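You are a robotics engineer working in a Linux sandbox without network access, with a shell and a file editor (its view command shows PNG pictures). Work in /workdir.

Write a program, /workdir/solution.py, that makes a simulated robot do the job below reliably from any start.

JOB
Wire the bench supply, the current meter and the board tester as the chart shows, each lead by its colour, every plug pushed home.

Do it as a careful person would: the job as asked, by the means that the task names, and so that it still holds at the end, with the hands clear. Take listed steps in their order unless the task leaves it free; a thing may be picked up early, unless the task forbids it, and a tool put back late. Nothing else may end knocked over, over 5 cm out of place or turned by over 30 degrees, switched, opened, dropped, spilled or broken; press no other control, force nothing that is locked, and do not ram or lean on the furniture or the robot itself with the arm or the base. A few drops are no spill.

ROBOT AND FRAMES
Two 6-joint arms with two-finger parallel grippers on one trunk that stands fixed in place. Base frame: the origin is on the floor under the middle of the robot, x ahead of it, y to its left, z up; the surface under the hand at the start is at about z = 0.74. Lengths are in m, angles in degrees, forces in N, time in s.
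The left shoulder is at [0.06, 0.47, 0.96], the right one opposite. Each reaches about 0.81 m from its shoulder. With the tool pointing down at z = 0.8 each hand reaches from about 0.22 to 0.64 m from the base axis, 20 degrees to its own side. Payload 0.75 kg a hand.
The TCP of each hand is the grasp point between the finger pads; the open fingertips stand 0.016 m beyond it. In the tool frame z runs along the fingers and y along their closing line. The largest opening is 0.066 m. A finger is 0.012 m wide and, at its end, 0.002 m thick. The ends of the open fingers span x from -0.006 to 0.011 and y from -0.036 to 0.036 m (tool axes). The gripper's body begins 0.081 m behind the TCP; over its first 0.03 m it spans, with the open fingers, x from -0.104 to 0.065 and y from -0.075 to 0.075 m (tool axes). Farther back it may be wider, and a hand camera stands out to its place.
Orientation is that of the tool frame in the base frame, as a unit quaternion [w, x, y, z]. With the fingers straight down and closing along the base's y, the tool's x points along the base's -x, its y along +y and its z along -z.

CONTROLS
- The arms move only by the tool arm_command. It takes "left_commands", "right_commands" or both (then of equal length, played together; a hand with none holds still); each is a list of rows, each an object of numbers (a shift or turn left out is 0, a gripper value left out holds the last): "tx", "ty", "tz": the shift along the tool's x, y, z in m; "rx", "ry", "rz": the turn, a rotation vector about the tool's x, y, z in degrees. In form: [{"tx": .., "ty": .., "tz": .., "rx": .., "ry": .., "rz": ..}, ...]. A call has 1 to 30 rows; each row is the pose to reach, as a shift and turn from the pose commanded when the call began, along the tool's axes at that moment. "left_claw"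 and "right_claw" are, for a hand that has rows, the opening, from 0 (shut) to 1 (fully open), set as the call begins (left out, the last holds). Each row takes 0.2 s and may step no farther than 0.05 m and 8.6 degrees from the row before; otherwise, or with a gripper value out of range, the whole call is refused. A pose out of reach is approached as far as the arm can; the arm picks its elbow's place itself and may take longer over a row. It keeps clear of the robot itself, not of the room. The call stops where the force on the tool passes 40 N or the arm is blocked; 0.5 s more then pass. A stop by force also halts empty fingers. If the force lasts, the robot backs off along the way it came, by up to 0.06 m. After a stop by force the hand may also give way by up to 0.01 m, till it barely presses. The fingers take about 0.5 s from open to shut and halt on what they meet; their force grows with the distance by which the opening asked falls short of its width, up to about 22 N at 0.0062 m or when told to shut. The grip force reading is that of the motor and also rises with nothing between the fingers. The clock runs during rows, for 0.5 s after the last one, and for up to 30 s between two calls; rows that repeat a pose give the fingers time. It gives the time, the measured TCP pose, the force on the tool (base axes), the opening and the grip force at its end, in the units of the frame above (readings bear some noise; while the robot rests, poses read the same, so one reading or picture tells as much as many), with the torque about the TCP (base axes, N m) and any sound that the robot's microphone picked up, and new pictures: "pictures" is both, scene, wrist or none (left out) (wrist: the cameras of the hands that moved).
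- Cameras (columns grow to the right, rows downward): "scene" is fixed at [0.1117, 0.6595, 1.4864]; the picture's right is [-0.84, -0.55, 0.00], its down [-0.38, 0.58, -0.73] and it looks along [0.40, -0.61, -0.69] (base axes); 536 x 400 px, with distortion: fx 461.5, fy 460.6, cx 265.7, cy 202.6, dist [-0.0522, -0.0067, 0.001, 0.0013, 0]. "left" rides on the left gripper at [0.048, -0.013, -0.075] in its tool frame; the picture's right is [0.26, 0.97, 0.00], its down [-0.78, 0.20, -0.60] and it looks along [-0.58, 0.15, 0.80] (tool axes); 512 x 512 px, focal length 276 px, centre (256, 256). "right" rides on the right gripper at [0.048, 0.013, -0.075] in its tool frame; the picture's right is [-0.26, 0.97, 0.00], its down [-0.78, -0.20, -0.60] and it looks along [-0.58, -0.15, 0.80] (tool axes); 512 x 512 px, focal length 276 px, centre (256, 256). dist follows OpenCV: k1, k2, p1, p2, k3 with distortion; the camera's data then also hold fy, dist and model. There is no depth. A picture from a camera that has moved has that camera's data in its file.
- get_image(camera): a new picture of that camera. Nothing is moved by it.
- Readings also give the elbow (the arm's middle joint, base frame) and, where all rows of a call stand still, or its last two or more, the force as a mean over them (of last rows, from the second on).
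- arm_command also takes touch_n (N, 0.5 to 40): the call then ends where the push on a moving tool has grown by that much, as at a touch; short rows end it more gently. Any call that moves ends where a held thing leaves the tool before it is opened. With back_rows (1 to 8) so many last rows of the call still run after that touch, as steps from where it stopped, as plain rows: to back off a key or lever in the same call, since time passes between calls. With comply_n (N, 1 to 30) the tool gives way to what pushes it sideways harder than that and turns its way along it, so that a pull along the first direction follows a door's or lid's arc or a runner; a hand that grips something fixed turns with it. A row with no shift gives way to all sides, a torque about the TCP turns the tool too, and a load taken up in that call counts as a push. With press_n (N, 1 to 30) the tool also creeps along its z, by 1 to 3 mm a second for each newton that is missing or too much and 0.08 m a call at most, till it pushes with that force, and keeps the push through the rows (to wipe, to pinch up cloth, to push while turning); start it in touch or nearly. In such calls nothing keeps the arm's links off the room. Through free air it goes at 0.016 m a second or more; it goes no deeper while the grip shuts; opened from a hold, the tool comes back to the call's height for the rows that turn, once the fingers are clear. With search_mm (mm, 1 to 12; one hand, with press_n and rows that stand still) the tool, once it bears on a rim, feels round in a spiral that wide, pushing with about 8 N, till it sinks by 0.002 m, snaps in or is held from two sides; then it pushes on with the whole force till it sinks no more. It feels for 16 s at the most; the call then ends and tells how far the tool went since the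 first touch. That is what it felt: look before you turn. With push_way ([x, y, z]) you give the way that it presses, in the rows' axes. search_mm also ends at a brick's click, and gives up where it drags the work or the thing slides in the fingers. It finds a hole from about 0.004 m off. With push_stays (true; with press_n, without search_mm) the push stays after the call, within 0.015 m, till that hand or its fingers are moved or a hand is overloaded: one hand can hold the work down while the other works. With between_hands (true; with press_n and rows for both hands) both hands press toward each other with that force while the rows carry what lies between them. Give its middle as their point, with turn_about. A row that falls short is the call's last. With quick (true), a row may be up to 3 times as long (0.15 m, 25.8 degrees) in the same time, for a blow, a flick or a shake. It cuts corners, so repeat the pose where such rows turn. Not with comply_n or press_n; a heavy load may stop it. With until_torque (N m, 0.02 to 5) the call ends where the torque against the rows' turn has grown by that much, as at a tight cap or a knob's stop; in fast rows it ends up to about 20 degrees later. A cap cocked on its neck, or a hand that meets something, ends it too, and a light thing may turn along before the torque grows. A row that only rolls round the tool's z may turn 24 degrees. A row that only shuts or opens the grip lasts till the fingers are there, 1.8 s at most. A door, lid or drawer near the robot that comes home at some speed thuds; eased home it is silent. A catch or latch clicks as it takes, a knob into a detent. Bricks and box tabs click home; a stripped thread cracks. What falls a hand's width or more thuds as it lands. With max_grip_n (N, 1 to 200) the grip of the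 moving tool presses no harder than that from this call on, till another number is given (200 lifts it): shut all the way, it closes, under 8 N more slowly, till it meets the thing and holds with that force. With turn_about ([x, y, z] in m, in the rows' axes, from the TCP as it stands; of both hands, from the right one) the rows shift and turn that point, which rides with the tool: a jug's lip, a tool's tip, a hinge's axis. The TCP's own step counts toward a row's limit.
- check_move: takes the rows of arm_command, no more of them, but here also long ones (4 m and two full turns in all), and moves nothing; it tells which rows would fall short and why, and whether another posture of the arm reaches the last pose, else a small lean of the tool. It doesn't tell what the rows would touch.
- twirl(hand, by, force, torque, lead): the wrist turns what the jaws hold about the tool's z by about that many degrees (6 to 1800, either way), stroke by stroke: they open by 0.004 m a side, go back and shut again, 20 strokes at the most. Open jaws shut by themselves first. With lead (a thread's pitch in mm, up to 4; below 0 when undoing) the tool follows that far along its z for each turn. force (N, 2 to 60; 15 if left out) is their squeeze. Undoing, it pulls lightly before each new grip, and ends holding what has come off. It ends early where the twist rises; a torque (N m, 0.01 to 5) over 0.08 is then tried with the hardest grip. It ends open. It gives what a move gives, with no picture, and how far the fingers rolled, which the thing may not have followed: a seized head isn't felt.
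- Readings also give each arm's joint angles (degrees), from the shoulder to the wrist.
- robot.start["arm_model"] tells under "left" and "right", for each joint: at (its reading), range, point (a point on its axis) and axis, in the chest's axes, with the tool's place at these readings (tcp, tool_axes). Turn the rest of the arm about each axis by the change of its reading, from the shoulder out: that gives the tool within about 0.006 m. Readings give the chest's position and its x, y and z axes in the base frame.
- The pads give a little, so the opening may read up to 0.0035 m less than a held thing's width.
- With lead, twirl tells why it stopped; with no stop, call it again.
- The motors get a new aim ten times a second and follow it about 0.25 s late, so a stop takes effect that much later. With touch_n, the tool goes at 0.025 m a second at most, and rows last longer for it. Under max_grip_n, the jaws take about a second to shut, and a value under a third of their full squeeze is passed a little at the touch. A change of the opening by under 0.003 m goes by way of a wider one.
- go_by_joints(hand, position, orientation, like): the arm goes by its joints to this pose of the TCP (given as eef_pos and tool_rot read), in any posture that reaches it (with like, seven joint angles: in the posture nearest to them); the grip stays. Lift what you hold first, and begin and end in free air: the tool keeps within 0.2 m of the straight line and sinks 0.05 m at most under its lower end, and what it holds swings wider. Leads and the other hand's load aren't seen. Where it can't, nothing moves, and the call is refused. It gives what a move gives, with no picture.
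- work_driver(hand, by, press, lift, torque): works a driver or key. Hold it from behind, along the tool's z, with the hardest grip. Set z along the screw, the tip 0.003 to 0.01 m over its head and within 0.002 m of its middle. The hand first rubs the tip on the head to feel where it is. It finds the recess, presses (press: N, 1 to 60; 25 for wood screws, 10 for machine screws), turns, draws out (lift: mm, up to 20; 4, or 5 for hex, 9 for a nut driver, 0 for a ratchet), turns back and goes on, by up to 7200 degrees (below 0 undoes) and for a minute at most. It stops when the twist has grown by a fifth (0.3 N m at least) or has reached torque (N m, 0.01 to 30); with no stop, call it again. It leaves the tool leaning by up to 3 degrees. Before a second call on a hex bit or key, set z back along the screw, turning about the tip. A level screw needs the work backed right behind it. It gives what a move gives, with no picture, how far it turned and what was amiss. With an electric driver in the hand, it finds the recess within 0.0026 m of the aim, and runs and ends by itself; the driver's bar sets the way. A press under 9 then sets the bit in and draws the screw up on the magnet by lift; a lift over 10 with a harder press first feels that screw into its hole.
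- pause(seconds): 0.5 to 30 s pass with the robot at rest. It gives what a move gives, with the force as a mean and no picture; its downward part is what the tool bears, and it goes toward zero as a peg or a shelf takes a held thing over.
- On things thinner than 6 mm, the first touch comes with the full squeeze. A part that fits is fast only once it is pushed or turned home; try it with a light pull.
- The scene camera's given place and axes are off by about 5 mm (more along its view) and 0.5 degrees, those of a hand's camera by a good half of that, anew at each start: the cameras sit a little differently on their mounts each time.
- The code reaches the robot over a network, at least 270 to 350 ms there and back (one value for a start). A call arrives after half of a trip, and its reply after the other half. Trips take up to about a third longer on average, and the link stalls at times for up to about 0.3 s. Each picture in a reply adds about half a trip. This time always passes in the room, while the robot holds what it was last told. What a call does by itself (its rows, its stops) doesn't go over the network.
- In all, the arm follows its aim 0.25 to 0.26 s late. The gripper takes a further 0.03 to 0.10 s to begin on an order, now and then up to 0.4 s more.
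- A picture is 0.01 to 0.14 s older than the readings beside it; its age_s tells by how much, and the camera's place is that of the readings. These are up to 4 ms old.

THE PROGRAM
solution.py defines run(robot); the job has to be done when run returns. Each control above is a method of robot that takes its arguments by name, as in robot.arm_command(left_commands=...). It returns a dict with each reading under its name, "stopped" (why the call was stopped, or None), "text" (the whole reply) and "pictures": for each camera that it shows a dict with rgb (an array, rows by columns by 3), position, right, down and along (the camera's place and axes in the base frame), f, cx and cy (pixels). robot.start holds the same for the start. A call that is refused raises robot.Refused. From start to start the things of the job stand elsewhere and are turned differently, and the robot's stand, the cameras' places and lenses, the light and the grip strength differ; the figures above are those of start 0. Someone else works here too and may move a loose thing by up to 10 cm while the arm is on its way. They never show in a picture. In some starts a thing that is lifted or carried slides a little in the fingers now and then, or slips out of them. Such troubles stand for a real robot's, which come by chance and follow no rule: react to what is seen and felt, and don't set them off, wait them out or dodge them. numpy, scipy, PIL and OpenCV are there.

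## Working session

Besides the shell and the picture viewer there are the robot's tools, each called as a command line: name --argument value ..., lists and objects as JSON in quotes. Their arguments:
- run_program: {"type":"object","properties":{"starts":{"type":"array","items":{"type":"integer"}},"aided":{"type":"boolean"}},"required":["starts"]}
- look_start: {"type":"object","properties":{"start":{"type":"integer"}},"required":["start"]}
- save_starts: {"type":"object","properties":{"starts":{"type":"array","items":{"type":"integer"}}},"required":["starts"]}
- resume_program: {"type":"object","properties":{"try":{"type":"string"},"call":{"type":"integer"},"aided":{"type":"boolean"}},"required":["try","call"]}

Start 0 reads:
time_s: 0.0
left_eef_pos: [0.3097, 0.1708, 1.0812]
left_tool_rot: [-0.005, 0.001, 1.0, 0.007]
left_ft_force: [0.0, 0.2, 0.0]
left_wrist_torque: [-0.05, -0.03, -0.03]
left_finger_gap: 0.066
left_gripper_force: 0.1
left_joint angles: [50.2, 6.8, 0.0, 77.4, 0.0, 96.8, 50.0]
left_elbow: [0.1201, 0.3961, 1.2538]
right_eef_pos: [0.275, -0.088, 1.0605]
right_tool_rot: [-0.003, -0.001, 1.0, -0.006]
right_ft_force: [0.8, 0.3, -0.5]
right_wrist_torque: [-0.05, 0.0, 0.01]
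right_finger_gap: 0.0662
right_gripper_force: 0.0
right_joint angles: [60.7, 16.6, 0.0, 67.7, -0.1, 96.5, 60.5]
right_elbow: [0.1296, -0.346, 1.2292]
chest position: [-0.0, 0.0002, 0.96]
chest axes: [[1.0, 0.0, 0.0], [0.0, 1.0, 0.0], [0.0, 0.0, 1.0]]
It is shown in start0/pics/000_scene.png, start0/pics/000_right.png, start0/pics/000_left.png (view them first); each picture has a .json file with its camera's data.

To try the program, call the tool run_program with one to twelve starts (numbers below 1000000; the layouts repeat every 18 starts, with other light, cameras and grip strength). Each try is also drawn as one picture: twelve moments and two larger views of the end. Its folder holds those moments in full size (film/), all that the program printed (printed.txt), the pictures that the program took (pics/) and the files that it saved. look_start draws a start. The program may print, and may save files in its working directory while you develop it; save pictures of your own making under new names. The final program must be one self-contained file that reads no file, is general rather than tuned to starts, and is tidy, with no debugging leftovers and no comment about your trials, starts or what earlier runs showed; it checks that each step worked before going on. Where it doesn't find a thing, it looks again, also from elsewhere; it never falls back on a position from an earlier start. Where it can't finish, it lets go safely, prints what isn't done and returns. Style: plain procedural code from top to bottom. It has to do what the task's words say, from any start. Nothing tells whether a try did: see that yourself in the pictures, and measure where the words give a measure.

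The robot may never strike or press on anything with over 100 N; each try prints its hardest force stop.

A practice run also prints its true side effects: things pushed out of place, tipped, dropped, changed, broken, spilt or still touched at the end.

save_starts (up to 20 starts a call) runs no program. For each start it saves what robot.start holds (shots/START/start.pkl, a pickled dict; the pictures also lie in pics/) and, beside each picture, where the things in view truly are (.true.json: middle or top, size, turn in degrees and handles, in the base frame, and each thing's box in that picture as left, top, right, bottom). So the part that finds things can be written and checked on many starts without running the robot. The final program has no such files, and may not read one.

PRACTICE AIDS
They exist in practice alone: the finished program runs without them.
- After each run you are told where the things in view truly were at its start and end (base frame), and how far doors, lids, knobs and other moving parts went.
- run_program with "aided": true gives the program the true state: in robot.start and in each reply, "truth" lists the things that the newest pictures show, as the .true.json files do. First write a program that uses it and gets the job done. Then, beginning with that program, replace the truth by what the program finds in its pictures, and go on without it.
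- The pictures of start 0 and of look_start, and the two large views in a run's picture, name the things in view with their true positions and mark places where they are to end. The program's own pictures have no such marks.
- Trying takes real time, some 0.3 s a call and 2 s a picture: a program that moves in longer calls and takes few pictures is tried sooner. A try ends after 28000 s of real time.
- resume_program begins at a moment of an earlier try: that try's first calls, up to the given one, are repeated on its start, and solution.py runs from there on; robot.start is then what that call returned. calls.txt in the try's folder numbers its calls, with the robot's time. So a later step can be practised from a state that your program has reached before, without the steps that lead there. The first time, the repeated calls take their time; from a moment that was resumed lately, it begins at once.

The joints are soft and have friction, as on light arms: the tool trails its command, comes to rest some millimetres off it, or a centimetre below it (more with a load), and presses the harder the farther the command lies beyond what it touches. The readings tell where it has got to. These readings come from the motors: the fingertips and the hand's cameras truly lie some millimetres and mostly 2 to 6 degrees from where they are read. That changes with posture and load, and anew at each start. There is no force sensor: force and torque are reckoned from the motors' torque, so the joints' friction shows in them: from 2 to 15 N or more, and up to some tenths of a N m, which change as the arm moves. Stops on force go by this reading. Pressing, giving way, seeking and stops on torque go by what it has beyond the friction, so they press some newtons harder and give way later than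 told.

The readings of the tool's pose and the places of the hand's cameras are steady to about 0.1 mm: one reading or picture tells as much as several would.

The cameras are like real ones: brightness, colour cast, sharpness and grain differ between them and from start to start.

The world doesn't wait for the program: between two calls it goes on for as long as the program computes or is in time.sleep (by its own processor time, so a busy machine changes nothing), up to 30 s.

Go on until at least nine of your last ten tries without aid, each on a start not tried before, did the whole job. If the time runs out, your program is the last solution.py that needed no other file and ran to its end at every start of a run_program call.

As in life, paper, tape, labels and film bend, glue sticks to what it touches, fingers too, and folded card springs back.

```bash
cd /workdir; ls -laR . | head -50; cat start0/pics/*.json; nproc; free -g; python3 -V; pip list 2>/dev/null
```

```text
.:
total 16
drwxr-xr-x  4 agent agent 4096 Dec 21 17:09 .
drwxr-xr-x 22 root  root  4096 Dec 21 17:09 ..
drwxr-xr-x  2 agent agent 4096 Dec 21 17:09 pics
drwxr-xr-x  3 agent agent 4096 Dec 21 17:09 start0

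./pics:
total 8
drwxr-xr-x 2 agent agent 4096 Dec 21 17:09 .
drwxr-xr-x 4 agent agent 4096 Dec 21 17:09 ..

./start0:
total 12
drwxr-xr-x 3 agent agent 4096 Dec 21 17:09 .
drwxr-xr-x 4 agent agent 4096 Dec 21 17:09 ..
drwxr-xr-x 2 agent agent 4096 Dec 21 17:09 pics

./start0/pics:
total 1056
drwxr-xr-x 2 agent agent   4096 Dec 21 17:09 .
drwxr-xr-x 3 agent agent   4096 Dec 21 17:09 ..
-rw-r--r-- 1 agent agent    195 Jan  1  1970 000_left.json
-rw-r--r-- 1 agent agent 348629 Jan  1  1970 000_left.png
-rw-r--r-- 1 agent agent    200 Jan  1  1970 000_right.json
-rw-r--r-- 1 agent agent 370739 Jan  1  1970 000_right.png
-rw-r--r-- 1 agent agent    276 Jan  1  1970 000_scene.json
-rw-r--r-- 1 agent agent 333305 Jan  1  1970 000_scene.png
{"position": [0.2623, 0.157, 1.1564], "right": [-0.2537, 0.9671, 0.015], "down": [0.7825, 0.1961, 0.591], "along": [0.5686, 0.1617, -0.8066], "f": 276.3, "cx": 256.0, "cy": 256.0, "age_s": 0.038}{"position": [0.2265, -0.0736, 1.1353], "right": [0.2534, 0.9673, -0.0148], "down": [0.7794, -0.1951, 0.5954], "along": [0.573, -0.1625, -0.8033], "f": 276.3, "cx": 256.0, "cy": 256.0, "age_s": 0.041}{"position": [0.1117, 0.6595, 1.4864], "right": [-0.838, -0.5457, 0.0], "down": [-0.3753, 0.5764, -0.7259], "along": [0.3961, -0.6083, -0.6878], "f": 461.5, "cx": 265.7, "cy": 202.6, "fy": 460.6, "dist": [-0.0522, -0.0067, 0.001, 0.0013, 0], "model": "radial", "age_s": 0.046}2
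               total        used        free      shared  buff/cache   available
Mem:               3           0           3           0           0           3
Swap:              0           0           0
Python 3.13.15
```

View /workdir/start0/pics/000_scene.png

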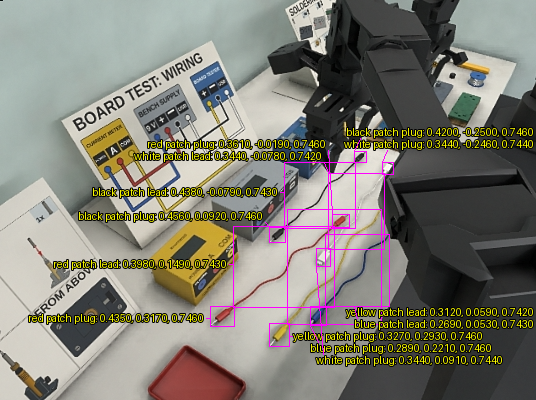

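View /workdir/start0/pics/000_right.png

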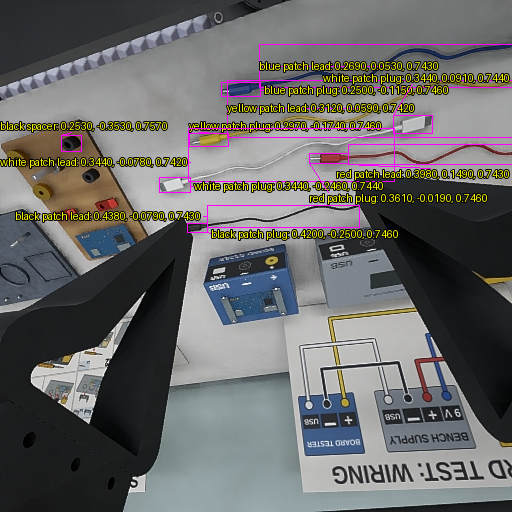

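View /workdir/start0/pics/000_left.png

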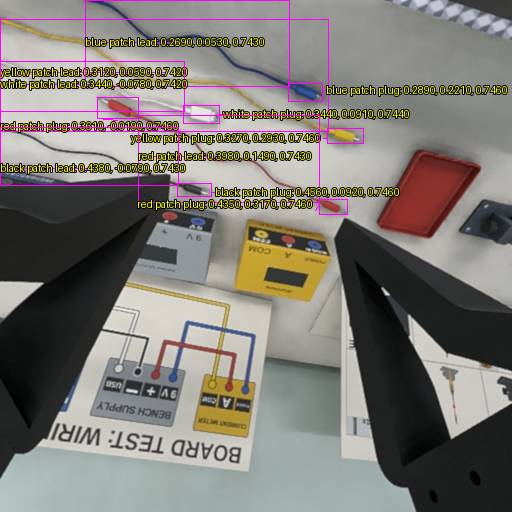

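save_starts --starts '[0,1,2,3,4,5,6,7,8,9,10,11,12,13,14,15,16,17]'

```text
shots/0: start.pkl, pics/000_scene.true.json, pics/000_right.true.json, pics/000_left.true.json
shots/1: start.pkl, pics/000_scene.true.json, pics/000_right.true.json, pics/000_left.true.json
shots/2: start.pkl, pics/000_scene.true.json, pics/000_right.true.json, pics/000_left.true.json
shots/3: start.pkl, pics/000_scene.true.json, pics/000_right.true.json, pics/000_left.true.json
shots/4: start.pkl, pics/000_scene.true.json, pics/000_right.true.json, pics/000_left.true.json
shots/5: start.pkl, pics/000_scene.true.json, pics/000_right.true.json, pics/000_left.true.json
shots/6: start.pkl, pics/000_scene.true.json, pics/000_right.true.json, pics/000_left.true.json
shots/7: start.pkl, pics/000_scene.true.json, pics/000_right.true.json, pics/000_left.true.json
shots/8: start.pkl, pics/000_scene.true.json, pics/000_right.true.json, pics/000_left.true.json
shots/9: start.pkl, pics/000_scene.true.json, pics/000_right.true.json, pics/000_left.true.json
shots/10: start.pkl, pics/000_scene.true.json, pics/000_right.true.json, pics/000_left.true.json
shots/11: start.pkl, pics/000_scene.true.json, pics/000_right.true.json, pics/000_left.true.json
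shots/12: start.pkl, pics/000_scene.true.json, pics/000_right.true.json, pics/000_left.true.json
shots/13: start.pkl, pics/000_scene.true.json, pics/000_right.true.json, pics/000_left.true.json
shots/14: start.pkl, pics/000_scene.true.json, pics/000_right.true.json, pics/000_left.true.json
shots/15: start.pkl, pics/000_scene.true.json, pics/000_right.true.json, pics/000_left.true.json
shots/16: start.pkl, pics/000_scene.true.json, pics/000_right.true.json, pics/000_left.true.json
shots/17: start.pkl, pics/000_scene.true.json, pics/000_right.true.json, pics/000_left.true.json
```

look_start --start 1

```text
time_s: 0.0
left_eef_pos: [0.2836, 0.0517, 1.0535]
left_tool_rot: [-0.004, 0.003, 1.0, 0.007]
left_ft_force: [1.2, 0.1, -0.1]
left_wrist_torque: [0.01, 0.02, 0.02]
left_finger_gap: 0.0663
left_gripper_force: 0.0
left_joint angles: [61.8, 25.1, 0.0, 55.9, 0.1, 100.0, 61.5]
left_elbow: [0.1455, 0.3089, 1.2047]
right_eef_pos: [0.3009, -0.1852, 1.0789]
right_tool_rot: [-0.004, -0.001, 1.0, -0.006]
right_ft_force: [-0.7, -0.2, -0.4]
right_wrist_torque: [-0.01, 0.01, 0.02]
right_finger_gap: 0.066
right_gripper_force: 0.2
right_joint angles: [49.8, 3.3, 0.0, 82.4, 0.0, 95.1, 49.6]
right_elbow: [0.1096, -0.4114, 1.2553]
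chest position: [-0.0, -0.0001, 0.96]
chest axes: [[1.0, -0.0002, 0.0], [0.0002, 1.0, 0.0], [0.0, 0.0, 1.0]]
pictures: runs/002_start1/pics/000_scene.png, runs/002_start1/pics/000_right.png, runs/002_start1/pics/000_left.png
```

```bash
cd /workdir; ls shots/0 shots/0/pics; cat shots/0/pics/000_scene.true.json; echo; cat shots/0/pics/000_right.true.json; echo;  cat shots/0/pics/000_left.true.json; python3 -c "
import pickle
s=pickle.load(open('shots/0/start.pkl','rb'))
for k,v in s.items():
    if k=='pictures':
        for c,p in v.items(): print(c,{a:(b if a!='rgb' else b.shape) for a,b in p.items()})
    else: print(k,':',v)
"; python3 -c "
import numpy,scipy,cv2,PIL;print(numpy.__version__,scipy.__version__,cv2.__version__,PIL.__version__)"; python3 -c "import matplotlib"; python3 -c "import mujoco"; python3 -c "import torch"; which gcc g++
```

```text
shots/0:
pics
start.pkl

shots/0/pics:
000_left.json
000_left.png
000_left.true.json
000_right.json
000_right.png
000_right.true.json
000_scene.json
000_scene.png
000_scene.true.json
{"time_s": 0.0, "things": [{"name": "yellow patch lead", "centre": [0.312, 0.059, 0.742], "corners": [[0.326, 0.268, 0.746], [0.326, 0.268, 0.746], [0.298, -0.149, 0.746], [0.298, -0.149, 0.746]], "top_z": 0.746, "box": [287, 209, 381, 324]}, {"name": "yellow patch plug", "centre": [0.327, 0.293, 0.746], "size": [0.012, 0.012, 0.054], "yaw": -4.0, "tilt": 90, "foot_top_z": [0.74, 0.752], "box": [269, 323, 289, 346]}, {"name": "yellow patch plug", "centre": [0.297, -0.174, 0.746], "size": [0.012, 0.012, 0.054], "yaw": -4.0, "tilt": 90, "foot_top_z": [0.74, 0.752]}, {"name": "blue patch lead", "centre": [0.269, 0.053, 0.743], "corners": [[0.286, 0.199, 0.746], [0.286, 0.199, 0.746], [0.253, -0.093, 0.746], [0.253, -0.093, 0.746]], "top_z":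 0.746, "box": [325, 234, 389, 306]}, {"name": "blue patch plug", "centre": [0.289, 0.221, 0.746], "size": [0.012, 0.012, 0.048], "yaw": -7.0, "tilt": 90, "foot_top_z": [0.74, 0.752], "box": [310, 306, 326, 325]}, {"name": "blue patch plug", "centre": [0.25, -0.115, 0.746], "size": [0.012, 0.012, 0.048], "yaw": -7.0, "tilt": 90, "foot_top_z": [0.74, 0.752]}, {"name": "white patch lead", "centre": [0.344, -0.078, 0.742], "corners": [[0.344, -0.225, 0.744], [0.344, 0.07, 0.744], [0.344, 0.07, 0.744], [0.344, -0.225, 0.744]], "top_z": 0.745, "box": [328, 173, 384, 249]}, {"name": "white patch plug", "centre": [0.344, 0.091, 0.744], "size": [0.016, 0.009, 0.047], "yaw": 0.0, "tilt": 90, "foot_top_z": [0.74, 0.749], "box": [316, 248, 330, 266]}, {"name": "white patch plug", "centre": [0.344, -0.246, 0.744], "size": [0.016, 0.009, 0.047], "yaw": 0.0, "tilt": 90, "foot_top_z": [0.74, 0.749], "box": [382, 162, 393, 174]}, {"name": "red patch lead", "centre": [0.398, 0.149, 0.743], "corners": [[0.43, 0.293, 0.746], [0.43, 0.293, 0.746], [0.366, 0.005, 0.746], [0.366, 0.005, 0.746]], "top_z": 0.746, "box": [233, 226, 334, 307]}, {"name": "red patch plug", "centre": [0.435, 0.317, 0.746], "size": [0.012, 0.012, 0.054], "yaw": -12.0, "tilt": 90, "foot_top_z": [0.74, 0.752], "box": [210, 306, 234, 326]}, {"name": "red patch plug", "centre": [0.361, -0.019, 0.746], "size": [0.012, 0.012, 0.054], "yaw": -12.0, "tilt": 90, "foot_top_z": [0.74, 0.752], "box": [332, 214, 349, 227]}, {"name": "black patch lead", "centre": [0.438, -0.079, 0.743], "corners": [[0.454, 0.067, 0.746], [0.454, 0.067, 0.746], [0.422, -0.225, 0.746], [0.422, -0.225, 0.746]], "top_z": 0.746, "box": [284, 162, 355, 228]}, {"name": "black patch plug", "centre": [0.456, 0.092, 0.746], "size": [0.012, 0.012, 0.054], "yaw":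 -6.0, "tilt": 90, "foot_top_z": [0.74, 0.752], "box": [269, 227, 285, 242]}, {"name": "black patch plug", "centre": [0.42, -0.25, 0.746], "size": [0.012, 0.012, 0.054], "yaw": -6.0, "tilt": 90, "foot_top_z": [0.74, 0.752], "box": [354, 151, 366, 162]}, {"name": "black spacer", "centre": [0.253, -0.353, 0.757], "size": [0.016, 0.016, 0.018], "yaw": -90.0, "tilt": 0, "foot_top_z": [0.748, 0.766]}]}
{"time_s": 0.0, "things": [{"name": "yellow patch lead", "centre": [0.312, 0.059, 0.742], "corners": [[0.326, 0.268, 0.746], [0.326, 0.268, 0.746], [0.298, -0.149, 0.746], [0.298, -0.149, 0.746]], "top_z": 0.746, "box": [227, 80, 512, 137]}, {"name": "yellow patch plug", "centre": [0.327, 0.293, 0.746], "size": [0.012, 0.012, 0.054], "yaw": -4.0, "tilt": 90, "foot_top_z": [0.74, 0.752]}, {"name": "yellow patch plug", "centre": [0.297, -0.174, 0.746], "size": [0.012, 0.012, 0.054], "yaw": -4.0, "tilt": 90, "foot_top_z": [0.74, 0.752], "box": [189, 133, 228, 146]}, {"name": "blue patch lead", "centre": [0.269, 0.053, 0.743], "corners": [[0.286, 0.199, 0.746], [0.286, 0.199, 0.746], [0.253, -0.093, 0.746], [0.253, -0.093, 0.746]], "top_z": 0.746, "box": [259, 44, 512, 87]}, {"name": "blue patch plug", "centre": [0.289, 0.221, 0.746], "size": [0.012, 0.012, 0.048], "yaw": -7.0, "tilt": 90, "foot_top_z": [0.74, 0.752]}, {"name": "blue patch plug", "centre": [0.25, -0.115, 0.746], "size": [0.012, 0.012, 0.048], "yaw": -7.0, "tilt": 90, "foot_top_z": [0.74, 0.752], "box": [221, 82, 260, 96]}, {"name": "white patch lead", "centre": [0.344, -0.078, 0.742], "corners": [[0.344, -0.225, 0.744], [0.344, 0.07, 0.744], [0.344, 0.07, 0.744], [0.344, -0.225, 0.744]], "top_z": 0.745, "box": [188, 128, 394, 181]}, {"name": "white patch plug", "centre": [0.344, 0.091, 0.744], "size": [0.016, 0.009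, 0.047], "yaw": 0.0, "tilt": 90, "foot_top_z": [0.74, 0.749], "box": [393, 115, 432, 133]}, {"name": "white patch plug", "centre": [0.344, -0.246, 0.744], "size": [0.016, 0.009, 0.047], "yaw": 0.0, "tilt": 90, "foot_top_z": [0.74, 0.749], "box": [159, 177, 190, 192]}, {"name": "red patch lead", "centre": [0.398, 0.149, 0.743], "corners": [[0.43, 0.293, 0.746], [0.43, 0.293, 0.746], [0.366, 0.005, 0.746], [0.366, 0.005, 0.746]], "top_z": 0.746, "box": [348, 144, 512, 164]}, {"name": "red patch plug", "centre": [0.435, 0.317, 0.746], "size": [0.012, 0.012, 0.054], "yaw": -12.0, "tilt": 90, "foot_top_z": [0.74, 0.752]}, {"name": "red patch plug", "centre": [0.361, -0.019, 0.746], "size": [0.012, 0.012, 0.054], "yaw": -12.0, "tilt": 90, "foot_top_z": [0.74, 0.752], "box": [309, 153, 348, 163]}, {"name": "black patch lead", "centre": [0.438, -0.079, 0.743], "corners": [[0.454, 0.067, 0.746], [0.454, 0.067, 0.746], [0.422, -0.225, 0.746], [0.422, -0.225, 0.746]], "top_z": 0.746, "box": [207, 205, 359, 227]}, {"name": "black patch plug", "centre": [0.456, 0.092, 0.746], "size": [0.012, 0.012, 0.054], "yaw": -6.0, "tilt": 90, "foot_top_z": [0.74, 0.752]}, {"name": "black patch plug", "centre": [0.42, -0.25, 0.746], "size": [0.012, 0.012, 0.054], "yaw": -6.0, "tilt": 90, "foot_top_z": [0.74, 0.752], "box": [187, 223, 207, 232]}, {"name": "black spacer", "centre": [0.253, -0.353, 0.757], "size": [0.016, 0.016, 0.018], "yaw": -90.0, "tilt": 0, "foot_top_z": [0.748, 0.766], "box": [61, 135, 81, 151]}]}
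{"time_s": 0.0, "things": [{"name": "yellow patch lead", "centre": [0.312, 0.059, 0.742], "corners": [[0.326, 0.268, 0.746], [0.326, 0.268, 0.746], [0.298, -0.149, 0.746], [0.298, -0.149, 0.746]], "top_z": 0.746, "box": [0, 19, 328, 131]}, {"name": "yellow patch plug", "centre": [0.327, 0.293, 0.746], "size": [0.012, 0.012, 0.054], "yaw": -4.0, "tilt": 90, "foot_top_z": [0.74, 0.752], "box": [327, 128, 363, 143]}, {"name": "yellow patch plug", "centre": [0.297, -0.174, 0.746], "size": [0.012, 0.012, 0.054], "yaw": -4.0, "tilt": 90, "foot_top_z": [0.74, 0.752]}, {"name": "blue patch lead", "centre": [0.269, 0.053, 0.743], "corners": [[0.286, 0.199, 0.746], [0.286, 0.199, 0.746], [0.253, -0.093, 0.746], [0.253, -0.093, 0.746]], "top_z": 0.746, "box": [85, 0, 289, 86]}, {"name": "blue patch plug", "centre": [0.289, 0.221, 0.746], "size": [0.012, 0.012, 0.048], "yaw": -7.0, "tilt": 90, "foot_top_z": [0.74, 0.752], "box": [288, 83, 322, 101]}, {"name": "blue patch plug", "centre": [0.25, -0.115, 0.746], "size": [0.012, 0.012, 0.048], "yaw": -7.0, "tilt": 90, "foot_top_z": [0.74, 0.752]}, {"name": "white patch lead", "centre": [0.344, -0.078, 0.742], "corners": [[0.344, -0.225, 0.744], [0.344, 0.07, 0.744], [0.344, 0.07, 0.744], [0.344, -0.225, 0.744]], "top_z": 0.745, "box": [0, 61, 184, 111]}, {"name": "white patch plug", "centre": [0.344, 0.091, 0.744], "size": [0.016, 0.009, 0.047], "yaw": 0.0, "tilt": 90, "foot_top_z": [0.74, 0.749], "box": [183, 105, 219, 123]}, {"name": "white patch plug", "centre": [0.344, -0.246, 0.744], "size": [0.016, 0.009, 0.047], "yaw": 0.0, "tilt": 90, "foot_top_z": [0.74, 0.749]}, {"name": "red patch lead", "centre": [0.398, 0.149, 0.743], "corners": [[0.43, 0.293, 0.746], [0.43, 0.293, 0.746], [0.366, 0.005, 0.746], [0.366, 0.005, 0.746]], "top_z":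 0.746, "box": [138, 115, 319, 202]}, {"name": "red patch plug", "centre": [0.435, 0.317, 0.746], "size": [0.012, 0.012, 0.054], "yaw": -12.0, "tilt": 90, "foot_top_z": [0.74, 0.752], "box": [319, 199, 347, 214]}, {"name": "red patch plug", "centre": [0.361, -0.019, 0.746], "size": [0.012, 0.012, 0.054], "yaw": -12.0, "tilt": 90, "foot_top_z": [0.74, 0.752], "box": [97, 97, 138, 118]}, {"name": "black patch lead", "centre": [0.438, -0.079, 0.743], "corners": [[0.454, 0.067, 0.746], [0.454, 0.067, 0.746], [0.422, -0.225, 0.746], [0.422, -0.225, 0.746]], "top_z": 0.746, "box": [0, 127, 178, 185]}, {"name": "black patch plug", "centre": [0.456, 0.092, 0.746], "size": [0.012, 0.012, 0.054], "yaw": -6.0, "tilt": 90, "foot_top_z": [0.74, 0.752], "box": [177, 183, 211, 196]}, {"name": "black patch plug", "centre": [0.42, -0.25, 0.746], "size": [0.012, 0.012, 0.054], "yaw": -6.0, "tilt": 90, "foot_top_z": [0.74, 0.752]}, {"name": "black spacer", "centre": [0.253, -0.353, 0.757], "size": [0.016, 0.016, 0.018], "yaw": -90.0, "tilt": 0, "foot_top_z": [0.748, 0.766]}]}stopped : None
text : time_s: 0.0
left_eef_pos: [0.3097, 0.1708, 1.0812]
left_tool_rot: [-0.005, 0.001, 1.0, 0.007]
left_ft_force: [0.0, 0.2, 0.0]
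left_wrist_torque: [-0.05, -0.03, -0.03]
left_finger_gap: 0.066
left_gripper_force: 0.1
left_joint angles: [50.2, 6.8, 0.0, 77.4, 0.0, 96.8, 50.0]
left_elbow: [0.1201, 0.3961, 1.2538]
right_eef_pos: [0.275, -0.088, 1.0605]
right_tool_rot: [-0.003, -0.001, 1.0, -0.006]
right_ft_force: [0.8, 0.3, -0.5]
right_wrist_torque: [-0.05, 0.0, 0.01]
right_finger_gap: 0.0662
right_gripper_force: 0.0
right_joint angles: [60.7, 16.6, 0.0, 67.7, -0.1, 96.5, 60.5]
right_elbow: [0.1296, -0.346, 1.2292]
chest position: [-0.0, 0.0002, 0.96]
chest axes: [[1.0, 0.0, 0.0], [0.0, 1.0, 0.0], [0.0, 0.0, 1.0]]
time_s : 0.0
left_eef_pos : [0.3097, 0.1708, 1.0812]
left_tool_rot : [-0.005, 0.001, 1.0, 0.007]
left_ft_force : [0.0, 0.2, 0.0]
left_wrist_torque : [-0.05, -0.03, -0.03]
left_finger_gap : 0.066
left_gripper_force : 0.1
left_joint angles : [50.2, 6.8, 0.0, 77.4, 0.0, 96.8, 50.0]
left_elbow : [0.1201, 0.3961, 1.2538]
right_eef_pos : [0.275, -0.088, 1.0605]
right_tool_rot : [-0.003, -0.001, 1.0, -0.006]
right_ft_force : [0.8, 0.3, -0.5]
right_wrist_torque : [-0.05, 0.0, 0.01]
right_finger_gap : 0.0662
right_gripper_force : 0.0
right_joint angles : [60.7, 16.6, 0.0, 67.7, -0.1, 96.5, 60.5]
right_elbow : [0.1296, -0.346, 1.2292]
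chest position : [-0.0, 0.0002, 0.96]
chest axes : [[1.0, 0.0, 0.0], [0.0, 1.0, 0.0], [0.0, 0.0, 1.0]]
scene {'position': array([0.1117, 0.6595, 1.4864]), 'right': array([-0.838 , -0.5457,  0.    ]), 'down': array([-0.3753,  0.5764, -0.7259]), 'along': array([ 0.3961, -0.6083, -0.6878]), 'f': 461.5, 'cx': 265.7, 'cy': 202.6, 'fy': 460.6, 'dist': array([-0.0522, -0.0067,  0.001 ,  0.0013,  0.    ]), 'model': 'radial', 'age_s': 0.046, 'rgb': (400, 536, 3)}
right {'position': array([ 0.2265, -0.0736,  1.1353]), 'right': array([ 0.2534,  0.9673, -0.0148]), 'down': array([ 0.7794, -0.1951,  0.5954]), 'along': array([ 0.573 , -0.1625, -0.8033]), 'f': 276.3, 'cx': 256.0, 'cy': 256.0, 'age_s': 0.041, 'rgb': (512, 512, 3)}
left {'position': array([0.2623, 0.157 , 1.1564]), 'right': array([-0.2537,  0.9671,  0.015 ]), 'down': array([0.7825, 0.1961, 0.591 ]), 'along': array([ 0.5686,  0.1617, -0.8066]), 'f': 276.3, 'cx': 256.0, 'cy': 256.0, 'age_s': 0.038, 'rgb': (512, 512, 3)}
arm_model : {'left': {'at': [50.18, 6.82, 0.0, 77.4, -0.03, 96.79, 49.98], 'range': [[-175.0, 175.0], [-104.0, 70.0], [0.0, 0.0], [2.0, 178.0], [-175.0, 175.0], [-105.0, 126.0], [-175.0, 175.0]], 'point': [[0.06, 0.47, -0.0481], [0.06, 0.47, 0.0], [0.06, 0.47, 0.0], [0.1207, 0.3972, 0.2908], [0.2481, 0.2444, 0.311], [0.3118, 0.168, 0.321], [0.3107, 0.1694, 0.2163]], 'axis': [[0.0, 0.0, -1.0], [0.7681, 0.6404, 0.0], [0.0, 0.0, 0.0], [0.7681, 0.6404, 0.0], [-0.6371, 0.7641, -0.1007], [0.768, 0.6404, 0.0006], [0.0108, -0.0139, 0.9998]], 'slides': [False, False, False, False, False, False, False], 'tcp': [0.3097, 0.1708, 0.1213], 'tool_axes': [[-0.9999, 0.0025, 0.0101], [0.0027, 0.9999, 0.0138], [-0.01, 0.0139, -0.9999]]}, 'right': {'at': [60.68, 16.57, 0.0, 67.73, -0.09, 96.49, 60.49], 'range': [[-175.0, 175.0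], [-104.0, 70.0], [0.0, 0.0], [2.0, 178.0], [-175.0, 175.0], [-105.0, 126.0], [-175.0, 175.0]], 'point': [[0.06, -0.47, -0.048], [0.06, -0.47, 0.0], [0.06, -0.47, 0.0], [0.1299, -0.3456, 0.2706], [0.2273, -0.1721, 0.2904], [0.276, -0.0854, 0.3003], [0.2755, -0.0867, 0.1956]], 'axis': [[0.0, 0.0, 1.0], [-0.8719, 0.4897, 0.0], [0.0, 0.0, 0.0], [-0.8719, 0.4897, 0.0], [0.4873, 0.8676, 0.0992], [-0.8718, 0.4899, -0.0016], [-0.0054, -0.013, -0.9999]], 'slides': [False, False, False, False, False, False, False], 'tcp': [0.275, -0.088, 0.1006], 'tool_axes': [[-1.0, -0.0023, 0.0047], [-0.0023, 0.9999, -0.013], [-0.0046, -0.013, -0.9999]]}}
2.3.5 1.16.1 4.12.0 12.3.0Traceback (most recent call last):
  File "<string>", line 1, in <module>
    import matplotlib
ModuleNotFoundError: No module named 'matplotlib'
Traceback (most recent call last):
  File "<string>", line 1, in <module>
    import torch
ModuleNotFoundError: No module named 'torch'
which: no gcc in (/usr/local/sbin:/usr/local/bin:/usr/sbin:/usr/bin:/sbin:/bin)
which: no g++ in (/usr/local/sbin:/usr/local/bin:/usr/sbin:/usr/bin:/sbin:/bin)
```

```bash
cd /workdir; mkdir -p dev v; cat > dev/mont.py <<'E'
import sys,cv2,numpy as np
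def mont(files,out,cols,scale=1,crop=None):
    ims=[]
    for f in files:
        im=cv2.imread(f) if isinstance(f,str) else f
        if crop: im=im[crop[1]:crop[3],crop[0]:crop[2]]
        im=cv2.resize(im,None,fx=scale,fy=scale,interpolation=cv2.INTER_CUBIC if scale>=1 else cv2.INTER_AREA)
        ims.append(im)
    h=max(i.shape[0] for i in ims);w=max(i.shape[1] for i in ims)
    rows=(len(ims)+cols-1)//cols
    o=np.zeros((rows*h,cols*w,3),np.uint8)
    for k,im in enumerate(ims):
        o[k//cols*h:k//cols*h+im.shape[0],k%cols*w:k%cols*w+im.shape[1]]=im
    cv2.imwrite(out,o)
if __name__=='__main__':
    mont(sys.argv[4:],sys.argv[1],int(sys.argv[2]),float(sys.argv[3]))
E
python3 dev/mont.py v/a.png 3 1 shots/{0,1,2,3,4,5,6,7,8}/pics/000_scene.png; python3 dev/mont.py v/b.png 3 1 shots/{9,10,11,12,13,14,15,16,17}/pics/000_scene.png
```

```text
(no output)
```

View /workdir/v/a.png

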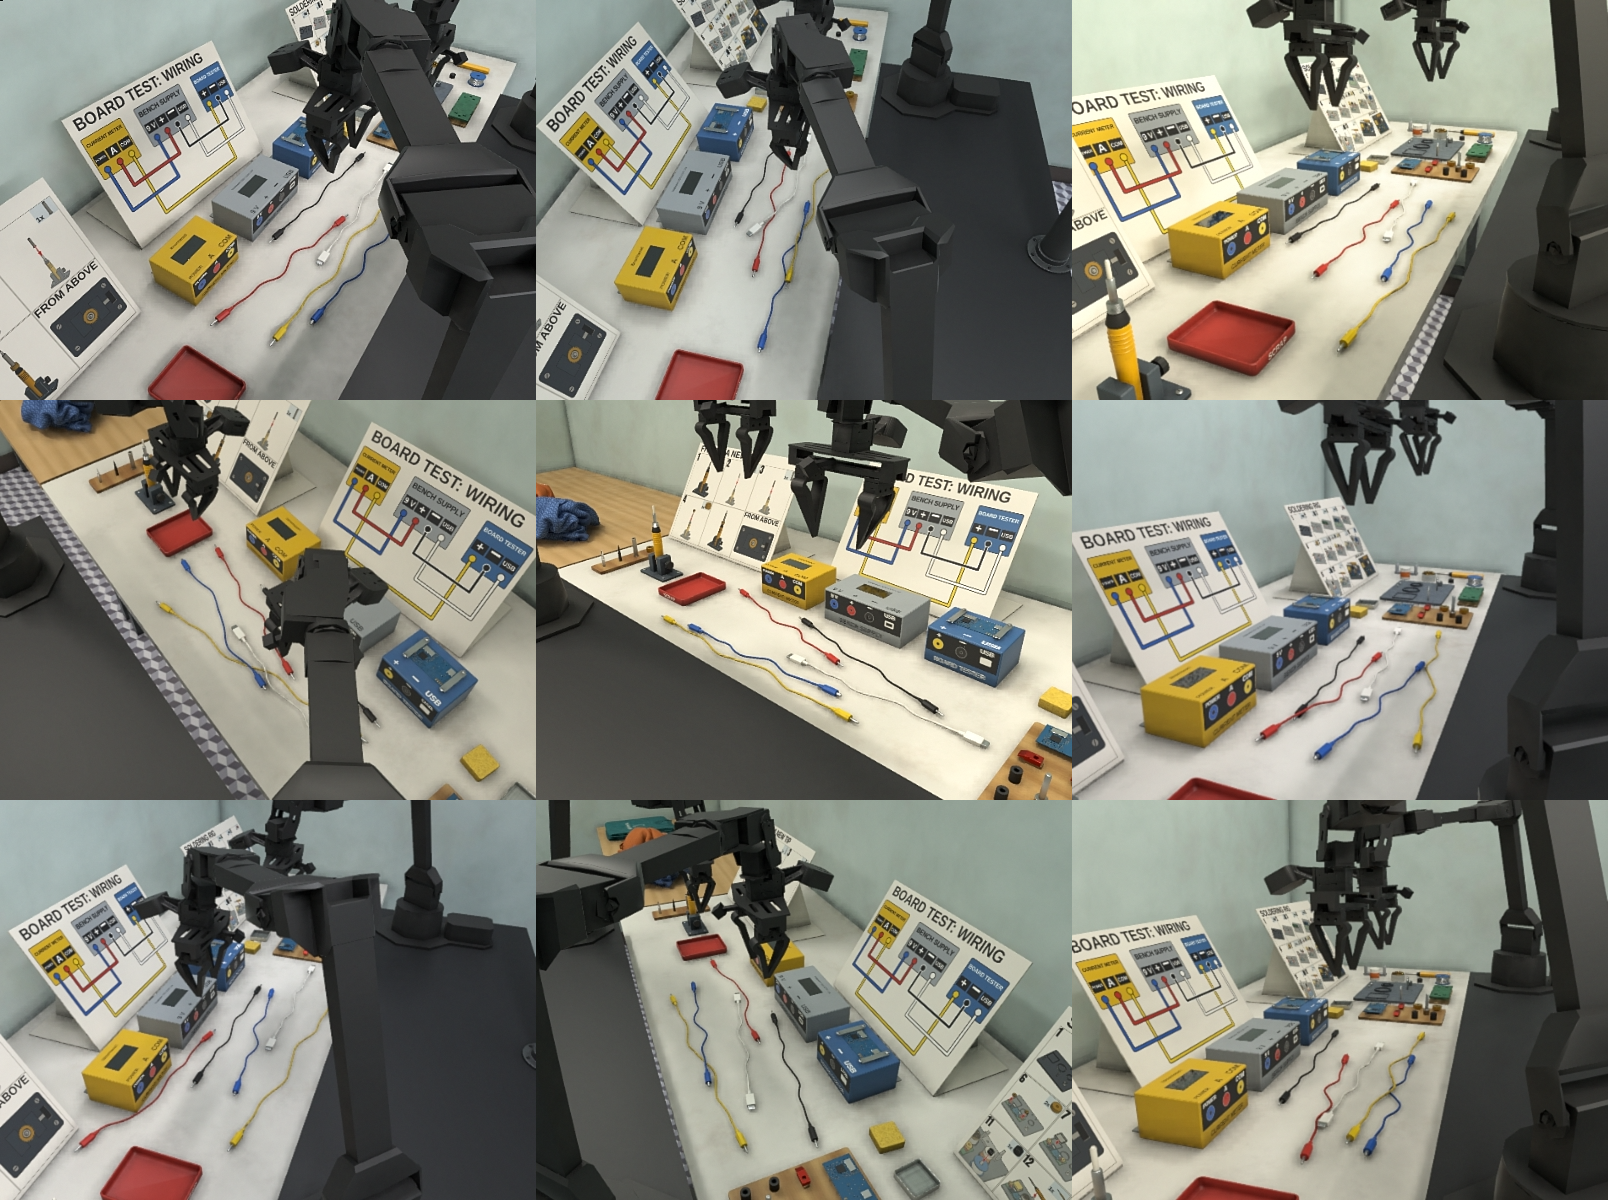

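View /workdir/v/b.png

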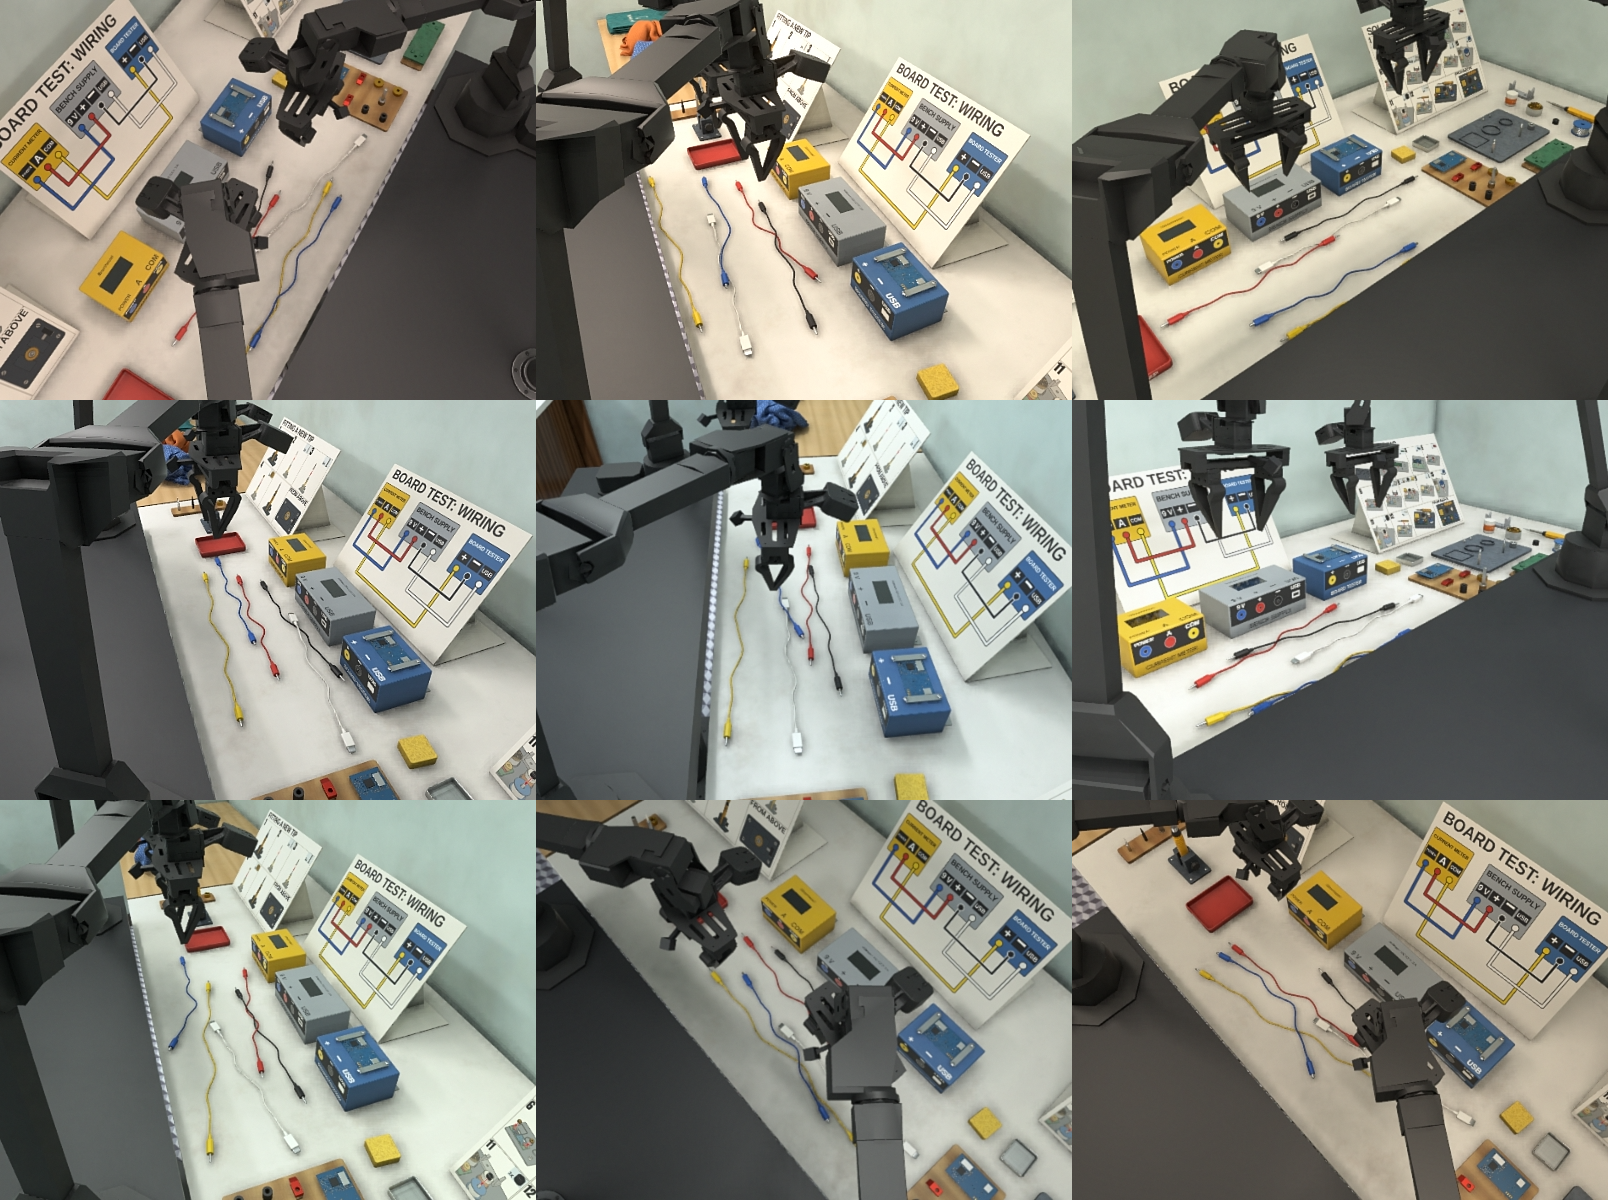

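```bash
cd /workdir; python3 - <<'E'
import json,pickle
for s in range(18):
    T={}
    for c in ['scene','left','right']:
        for t in json.load(open(f'shots/{s}/pics/000_{c}.true.json'))['things']:
            if 'plug' in t['name']: T[(t['name'],tuple(t['centre']))]=t
    print(s,' | '.join(f"{k[0][:3]} {k[1][0]:.3f},{k[1][1]:.3f},{k[1][2]:.3f} {t['yaw']:.0f}" for k,t in sorted(T.items())))
names=set()
for s in range(18):
    for c in ['scene','left','right']:
        for t in json.load(open(f'shots/{s}/pics/000_{c}.true.json'))['things']: names.add(t['name'])
    st=pickle.load(open(f'shots/{s}/start.pkl','rb'))
    print(s,st['left_eef_pos'],st['right_eef_pos'],st['arm_model']['left']['point'][1],st['chest position'],st['pictures']['left']['f'],st['pictures']['right']['f'],st['pictures']['scene']['position'])
print(names)
E
python3 dev/mont.py v/a.png 3 1 shots/{1,2,3}/pics/000_left.png shots/{1,2,3}/pics/000_right.png
```

```text
0 bla 0.420,-0.250,0.746 -6 | bla 0.456,0.092,0.746 -6 | blu 0.250,-0.115,0.746 -7 | blu 0.289,0.221,0.746 -7 | red 0.361,-0.019,0.746 -12 | red 0.435,0.317,0.746 -12 | whi 0.344,-0.246,0.744 0 | whi 0.344,0.091,0.744 0 | yel 0.297,-0.174,0.746 -4 | yel 0.327,0.293,0.746 -4
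1 bla 0.405,-0.367,0.746 -5 | bla 0.433,-0.024,0.746 -5 | blu 0.288,-0.089,0.747 2 | blu 0.302,0.247,0.746 -1 | red 0.360,0.091,0.746 4 | red 0.373,-0.253,0.746 2 | whi 0.336,-0.329,0.744 5 | whi 0.388,-0.004,0.745 -30 | yel 0.243,-0.359,0.746 -7 | yel 0.286,0.102,0.747 0
2 bla 0.481,-0.193,0.746 -5 | bla 0.512,0.150,0.746 -5 | blu 0.314,0.214,0.746 3 | blu 0.334,-0.123,0.746 3 | red 0.402,-0.099,0.746 -2 | red 0.414,0.246,0.746 -2 | whi 0.360,0.068,0.744 8 | whi 0.407,-0.266,0.744 8 | yel 0.274,-0.072,0.746 -3 | yel 0.303,0.395,0.746 -3
3 bla 0.471,-0.163,0.746 -4 | bla 0.493,0.180,0.746 -4 | blu 0.353,0.017,0.746 -7 | blu 0.393,0.352,0.746 -7 | red 0.412,0.004,0.746 -11 | red 0.476,0.343,0.746 -11 | whi 0.369,-0.207,0.744 -2 | whi 0.384,0.129,0.744 -4 | yel 0.296,0.277,0.746 16 | yel 0.425,-0.172,0.746 15
4 bla 0.415,-0.140,0.746 -13 | bla 0.495,0.195,0.746 -13 | blu 0.324,0.346,0.746 3 | blu 0.343,0.009,0.746 3 | red 0.421,0.062,0.746 -14 | red 0.504,0.397,0.746 -14 | whi 0.379,0.113,0.744 2 | whi 0.392,-0.224,0.744 2 | yel 0.308,-0.050,0.746 0 | yel 0.310,0.418,0.746 0
5 bla 0.412,0.137,0.746 3 | bla 0.433,-0.206,0.746 3 | blu 0.281,-0.110,0.746 -7 | blu 0.336,0.224,0.746 -10 | red 0.371,-0.127,0.746 -5 | red 0.428,0.211,0.746 -11 | whi 0.338,0.038,0.744 6 | whi 0.375,-0.298,0.744 6 | yel 0.225,0.156,0.746 7 | yel 0.283,-0.308,0.746 7
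6 bla 0.415,-0.185,0.746 -1 | bla 0.421,0.159,0.746 -1 | blu 0.338,0.156,0.746 7 | blu 0.378,-0.179,0.746 7 | red 0.457,0.027,0.746 -13 | red 0.536,0.363,0.746 -13 | whi 0.311,-0.330,0.744 -1 | whi 0.318,0.008,0.744 -1 | yel 0.294,0.276,0.746 -9
7 bla 0.398,-0.336,0.746 -10 | bla 0.457,0.004,0.746 -10 | blu 0.267,-0.127,0.746 -9 | blu 0.316,0.206,0.746 -8 | red 0.394,0.299,0.746 0 | red 0.396,-0.045,0.746 0 | whi 0.325,-0.215,0.744 -14 | whi 0.404,0.113,0.744 -14 | yel 0.257,0.169,0.746 3 | yel 0.281,-0.298,0.746 3
8 bla 0.441,0.104,0.746 3 | bla 0.457,-0.241,0.746 3 | blu 0.266,-0.124,0.746 0 | blu 0.273,0.210,0.746 -3 | red 0.351,0.249,0.746 7 | red 0.392,-0.093,0.746 7 | whi 0.343,-0.185,0.744 -2 | whi 0.354,0.152,0.744 -2 | yel 0.266,-0.275,0.746 -7 | yel 0.304,0.186,0.746 -4
9 bla 0.329,0.178,0.746 15 | bla 0.416,-0.156,0.746 15 | blu 0.252,-0.159,0.746 -3 | blu 0.258,0.181,0.746 0 | red 0.372,-0.099,0.746 -1 | red 0.392,0.245,0.746 -3 | whi 0.275,-0.325,0.744 -13 | whi 0.349,0.004,0.744 -13 | yel 0.257,0.281,0.746 4 | yel 0.286,-0.184,0.746 3
10 bla 0.387,-0.209,0.746 -6 | bla 0.422,0.134,0.746 -2 | blu 0.280,-0.051,0.746 -8 | blu 0.328,0.284,0.746 -8 | red 0.399,0.235,0.746 -1 | red 0.435,-0.106,0.746 15 | whi 0.270,-0.203,0.744 -6 | whi 0.304,0.133,0.744 -6 | yel 0.208,0.341,0.746 0 | yel 0.210,-0.127,0.746 0
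11 bla 0.424,-0.326,0.746 -4 | bla 0.449,0.018,0.746 -4 | blu 0.260,-0.146,0.746 -7 | blu 0.303,0.189,0.746 -7 | red 0.385,-0.038,0.746 -4 | red 0.406,0.306,0.746 -3 | whi 0.391,-0.231,0.744 -3 | whi 0.408,0.106,0.744 -3 | yel 0.217,-0.303,0.746 -3 | yel 0.242,0.164,0.746 -3
12 bla 0.437,0.159,0.746 0 | bla 0.471,-0.183,0.746 7 | blu 0.347,-0.028,0.746 -2 | blu 0.356,0.310,0.746 -2 | red 0.359,-0.139,0.746 -4 | red 0.386,0.204,0.746 -4 | whi 0.417,-0.332,0.744 -7 | whi 0.455,0.003,0.746 -6 | yel 0.262,-0.221,0.746 -5 | yel 0.306,0.245,0.746 -5
13 bla 0.413,0.167,0.746 2 | bla 0.428,-0.177,0.746 2 | blu 0.288,0.293,0.746 10 | blu 0.365,-0.033,0.747 21 | red 0.383,-0.100,0.746 -5 | red 0.416,0.242,0.746 -5 | whi 0.339,-0.286,0.744 -1 | whi 0.343,0.051,0.744 0 | yel 0.219,-0.259,0.746 -4 | yel 0.255,0.208,0.746 -4
14 bla 0.369,-0.231,0.746 -9 | bla 0.427,0.108,0.746 -5 | blu 0.273,-0.161,0.746 -3 | blu 0.278,0.176,0.746 -1 | red 0.400,0.203,0.746 8 | red 0.448,-0.138,0.746 8 | whi 0.345,0.033,0.744 2 | whi 0.357,-0.304,0.744 2 | yel 0.306,0.242,0.746 -8
15 bla 0.404,0.115,0.747 2 | bla 0.427,-0.228,0.746 3 | blu 0.220,-0.010,0.746 -34 | blu 0.299,0.309,0.746 -2 | red 0.377,-0.141,0.746 -10 | red 0.446,0.195,0.746 -12 | whi 0.319,0.011,0.744 9 | whi 0.371,-0.322,0.744 9 | yel 0.235,-0.289,0.746 -13 | yel 0.339,0.167,0.746 -13
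16 bla 0.452,0.167,0.746 1 | bla 0.460,-0.177,0.746 1 | blu 0.286,-0.166,0.746 -13 | blu 0.356,0.163,0.746 -10 | red 0.390,-0.102,0.746 -5 | red 0.420,0.241,0.746 -5 | whi 0.344,0.011,0.744 3 | whi 0.363,-0.326,0.744 3 | yel 0.295,-0.251,0.746 -5 | yel 0.308,0.216,0.746 -2
17 bla 0.377,-0.147,0.746 -25 | bla 0.442,0.187,0.746 -5 | blu 0.281,0.055,0.746 -25 | blu 0.308,0.378,0.746 17 | red 0.340,0.376,0.746 8 | red 0.387,0.035,0.746 8 | whi 0.362,0.107,0.744 12 | whi 0.436,-0.222,0.744 15 | yel 0.249,0.373,0.746 15 | yel 0.372,-0.078,0.746 15
0 [0.3097, 0.1708, 1.0812] [0.275, -0.088, 1.0605] [0.06, 0.47, 0.0] [-0.0, 0.0002, 0.96] 276.3 276.3 [0.1117 0.6595 1.4864]
1 [0.2836, 0.0517, 1.0535] [0.3009, -0.1852, 1.0789] [0.06, 0.47, 0.0] [-0.0, -0.0001, 0.96] 276.3 276.3 [0.1602 0.5718 1.5306]
2 [0.4061, 0.2342, 1.019] [0.3354, -0.1077, 1.0261] [0.06, 0.47, 0.0] [-0.0, 0.0, 0.96] 276.3 276.3 [0.0944 0.88   1.1203]
3 [0.3549, 0.2197, 1.0482] [0.3377, -0.1, 0.9798] [0.06, 0.47, 0.0] [0.0, -0.0, 0.96] 276.3 276.3 [ 0.0775 -0.3723  1.6069]
4 [0.3076, 0.1745, 1.102] [0.285, -0.0443, 1.0527] [0.06, 0.47, 0.0] [-0.0, -0.0, 0.96] 276.3 276.3 [-0.2102 -0.4243  1.2625]
5 [0.3147, 0.1605, 1.0824] [0.3104, -0.169, 1.1109] [0.06, 0.47, 0.0] [-0.0, 0.0, 0.96] 276.3 276.3 [0.1029 0.76   1.1133]
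6 [0.387, 0.1549, 0.98] [0.3301, -0.1235, 1.0201] [0.06, 0.47, 0.0] [0.0, 0.0, 0.9602] 276.3 276.3 [0.0757 0.7616 1.396 ]
7 [0.3367, 0.1042, 1.0196] [0.3605, -0.2097, 1.0375] [0.06, 0.47, 0.0] [0.0001, -0.0, 0.96] 276.3 276.3 [ 0.1639 -0.7759  1.3835]
8 [0.3335, 0.1149, 0.9801] [0.3315, -0.1194, 0.98] [0.06, 0.47, 0.0] [-0.0, 0.0, 0.9597] 276.3 276.3 [0.1386 0.8039 1.1113]
9 [0.3317, 0.1198, 1.0343] [0.3295, -0.1267, 1.049] [0.06, 0.47, 0.0] [0.0, 0.0001, 0.9601] 276.3 276.3 [0.1756 0.2672 1.7156]
10 [0.3335, 0.1142, 1.0048] [0.3264, -0.1335, 1.0429] [0.06, 0.47, 0.0] [-0.0, 0.0, 0.9601] 276.3 276.3 [ 0.1679 -0.6603  1.3749]
11 [0.3242, 0.14, 1.026] [0.3108, -0.1667, 1.0925] [0.06, 0.47, 0.0] [-0.0, -0.0001, 0.96] 276.3 276.3 [-0.2284  0.4658  1.4604]
12 [0.3282, 0.1297, 1.0486] [0.2644, -0.1163, 1.0737] [0.06, 0.47, 0.0] [-0.0, 0.0, 0.96] 276.3 276.3 [ 0.1409 -0.7255  1.3635]
13 [0.2689, 0.1049, 1.076] [0.3233, -0.141, 1.0095] [0.06, 0.47, 0.0] [0.0, -0.0, 0.9601] 276.3 276.3 [ 0.3089 -0.6662  1.4433]
14 [0.319, 0.1514, 1.022] [0.3852, -0.1574, 0.9795] [0.06, 0.47, 0.0] [0.0001, 0.0, 0.96] 276.3 276.3 [-0.2424  0.5347  1.2249]
15 [0.2702, 0.103, 1.0623] [0.259, -0.1278, 1.0927] [0.06, 0.47, 0.0] [0.0001, 0.0001, 0.9599] 276.3 276.3 [ 0.1898 -0.7175  1.4018]
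16 [0.2675, 0.1098, 1.0741] [0.3119, -0.1668, 1.0561] [0.06, 0.47, 0.0] [0.0001, 0.0, 0.96] 276.3 276.3 [ 0.1176 -0.2781  1.7206]
17 [0.4092, 0.2948, 1.0074] [0.3395, -0.0918, 0.9797] [0.06, 0.47, 0.0] [-0.0001, 0.0001, 0.9601] 276.3 276.3 [ 0.1203 -0.2097  1.7386]
{'white patch plug', 'yellow patch plug', 'yellow patch lead', 'scrap tray', 'blue patch plug', 'white patch lead', 'black patch plug', 'red patch lead', 'black spacer', 'black patch lead', 'red patch plug', 'blue patch lead', 'red toe clamp'}
```

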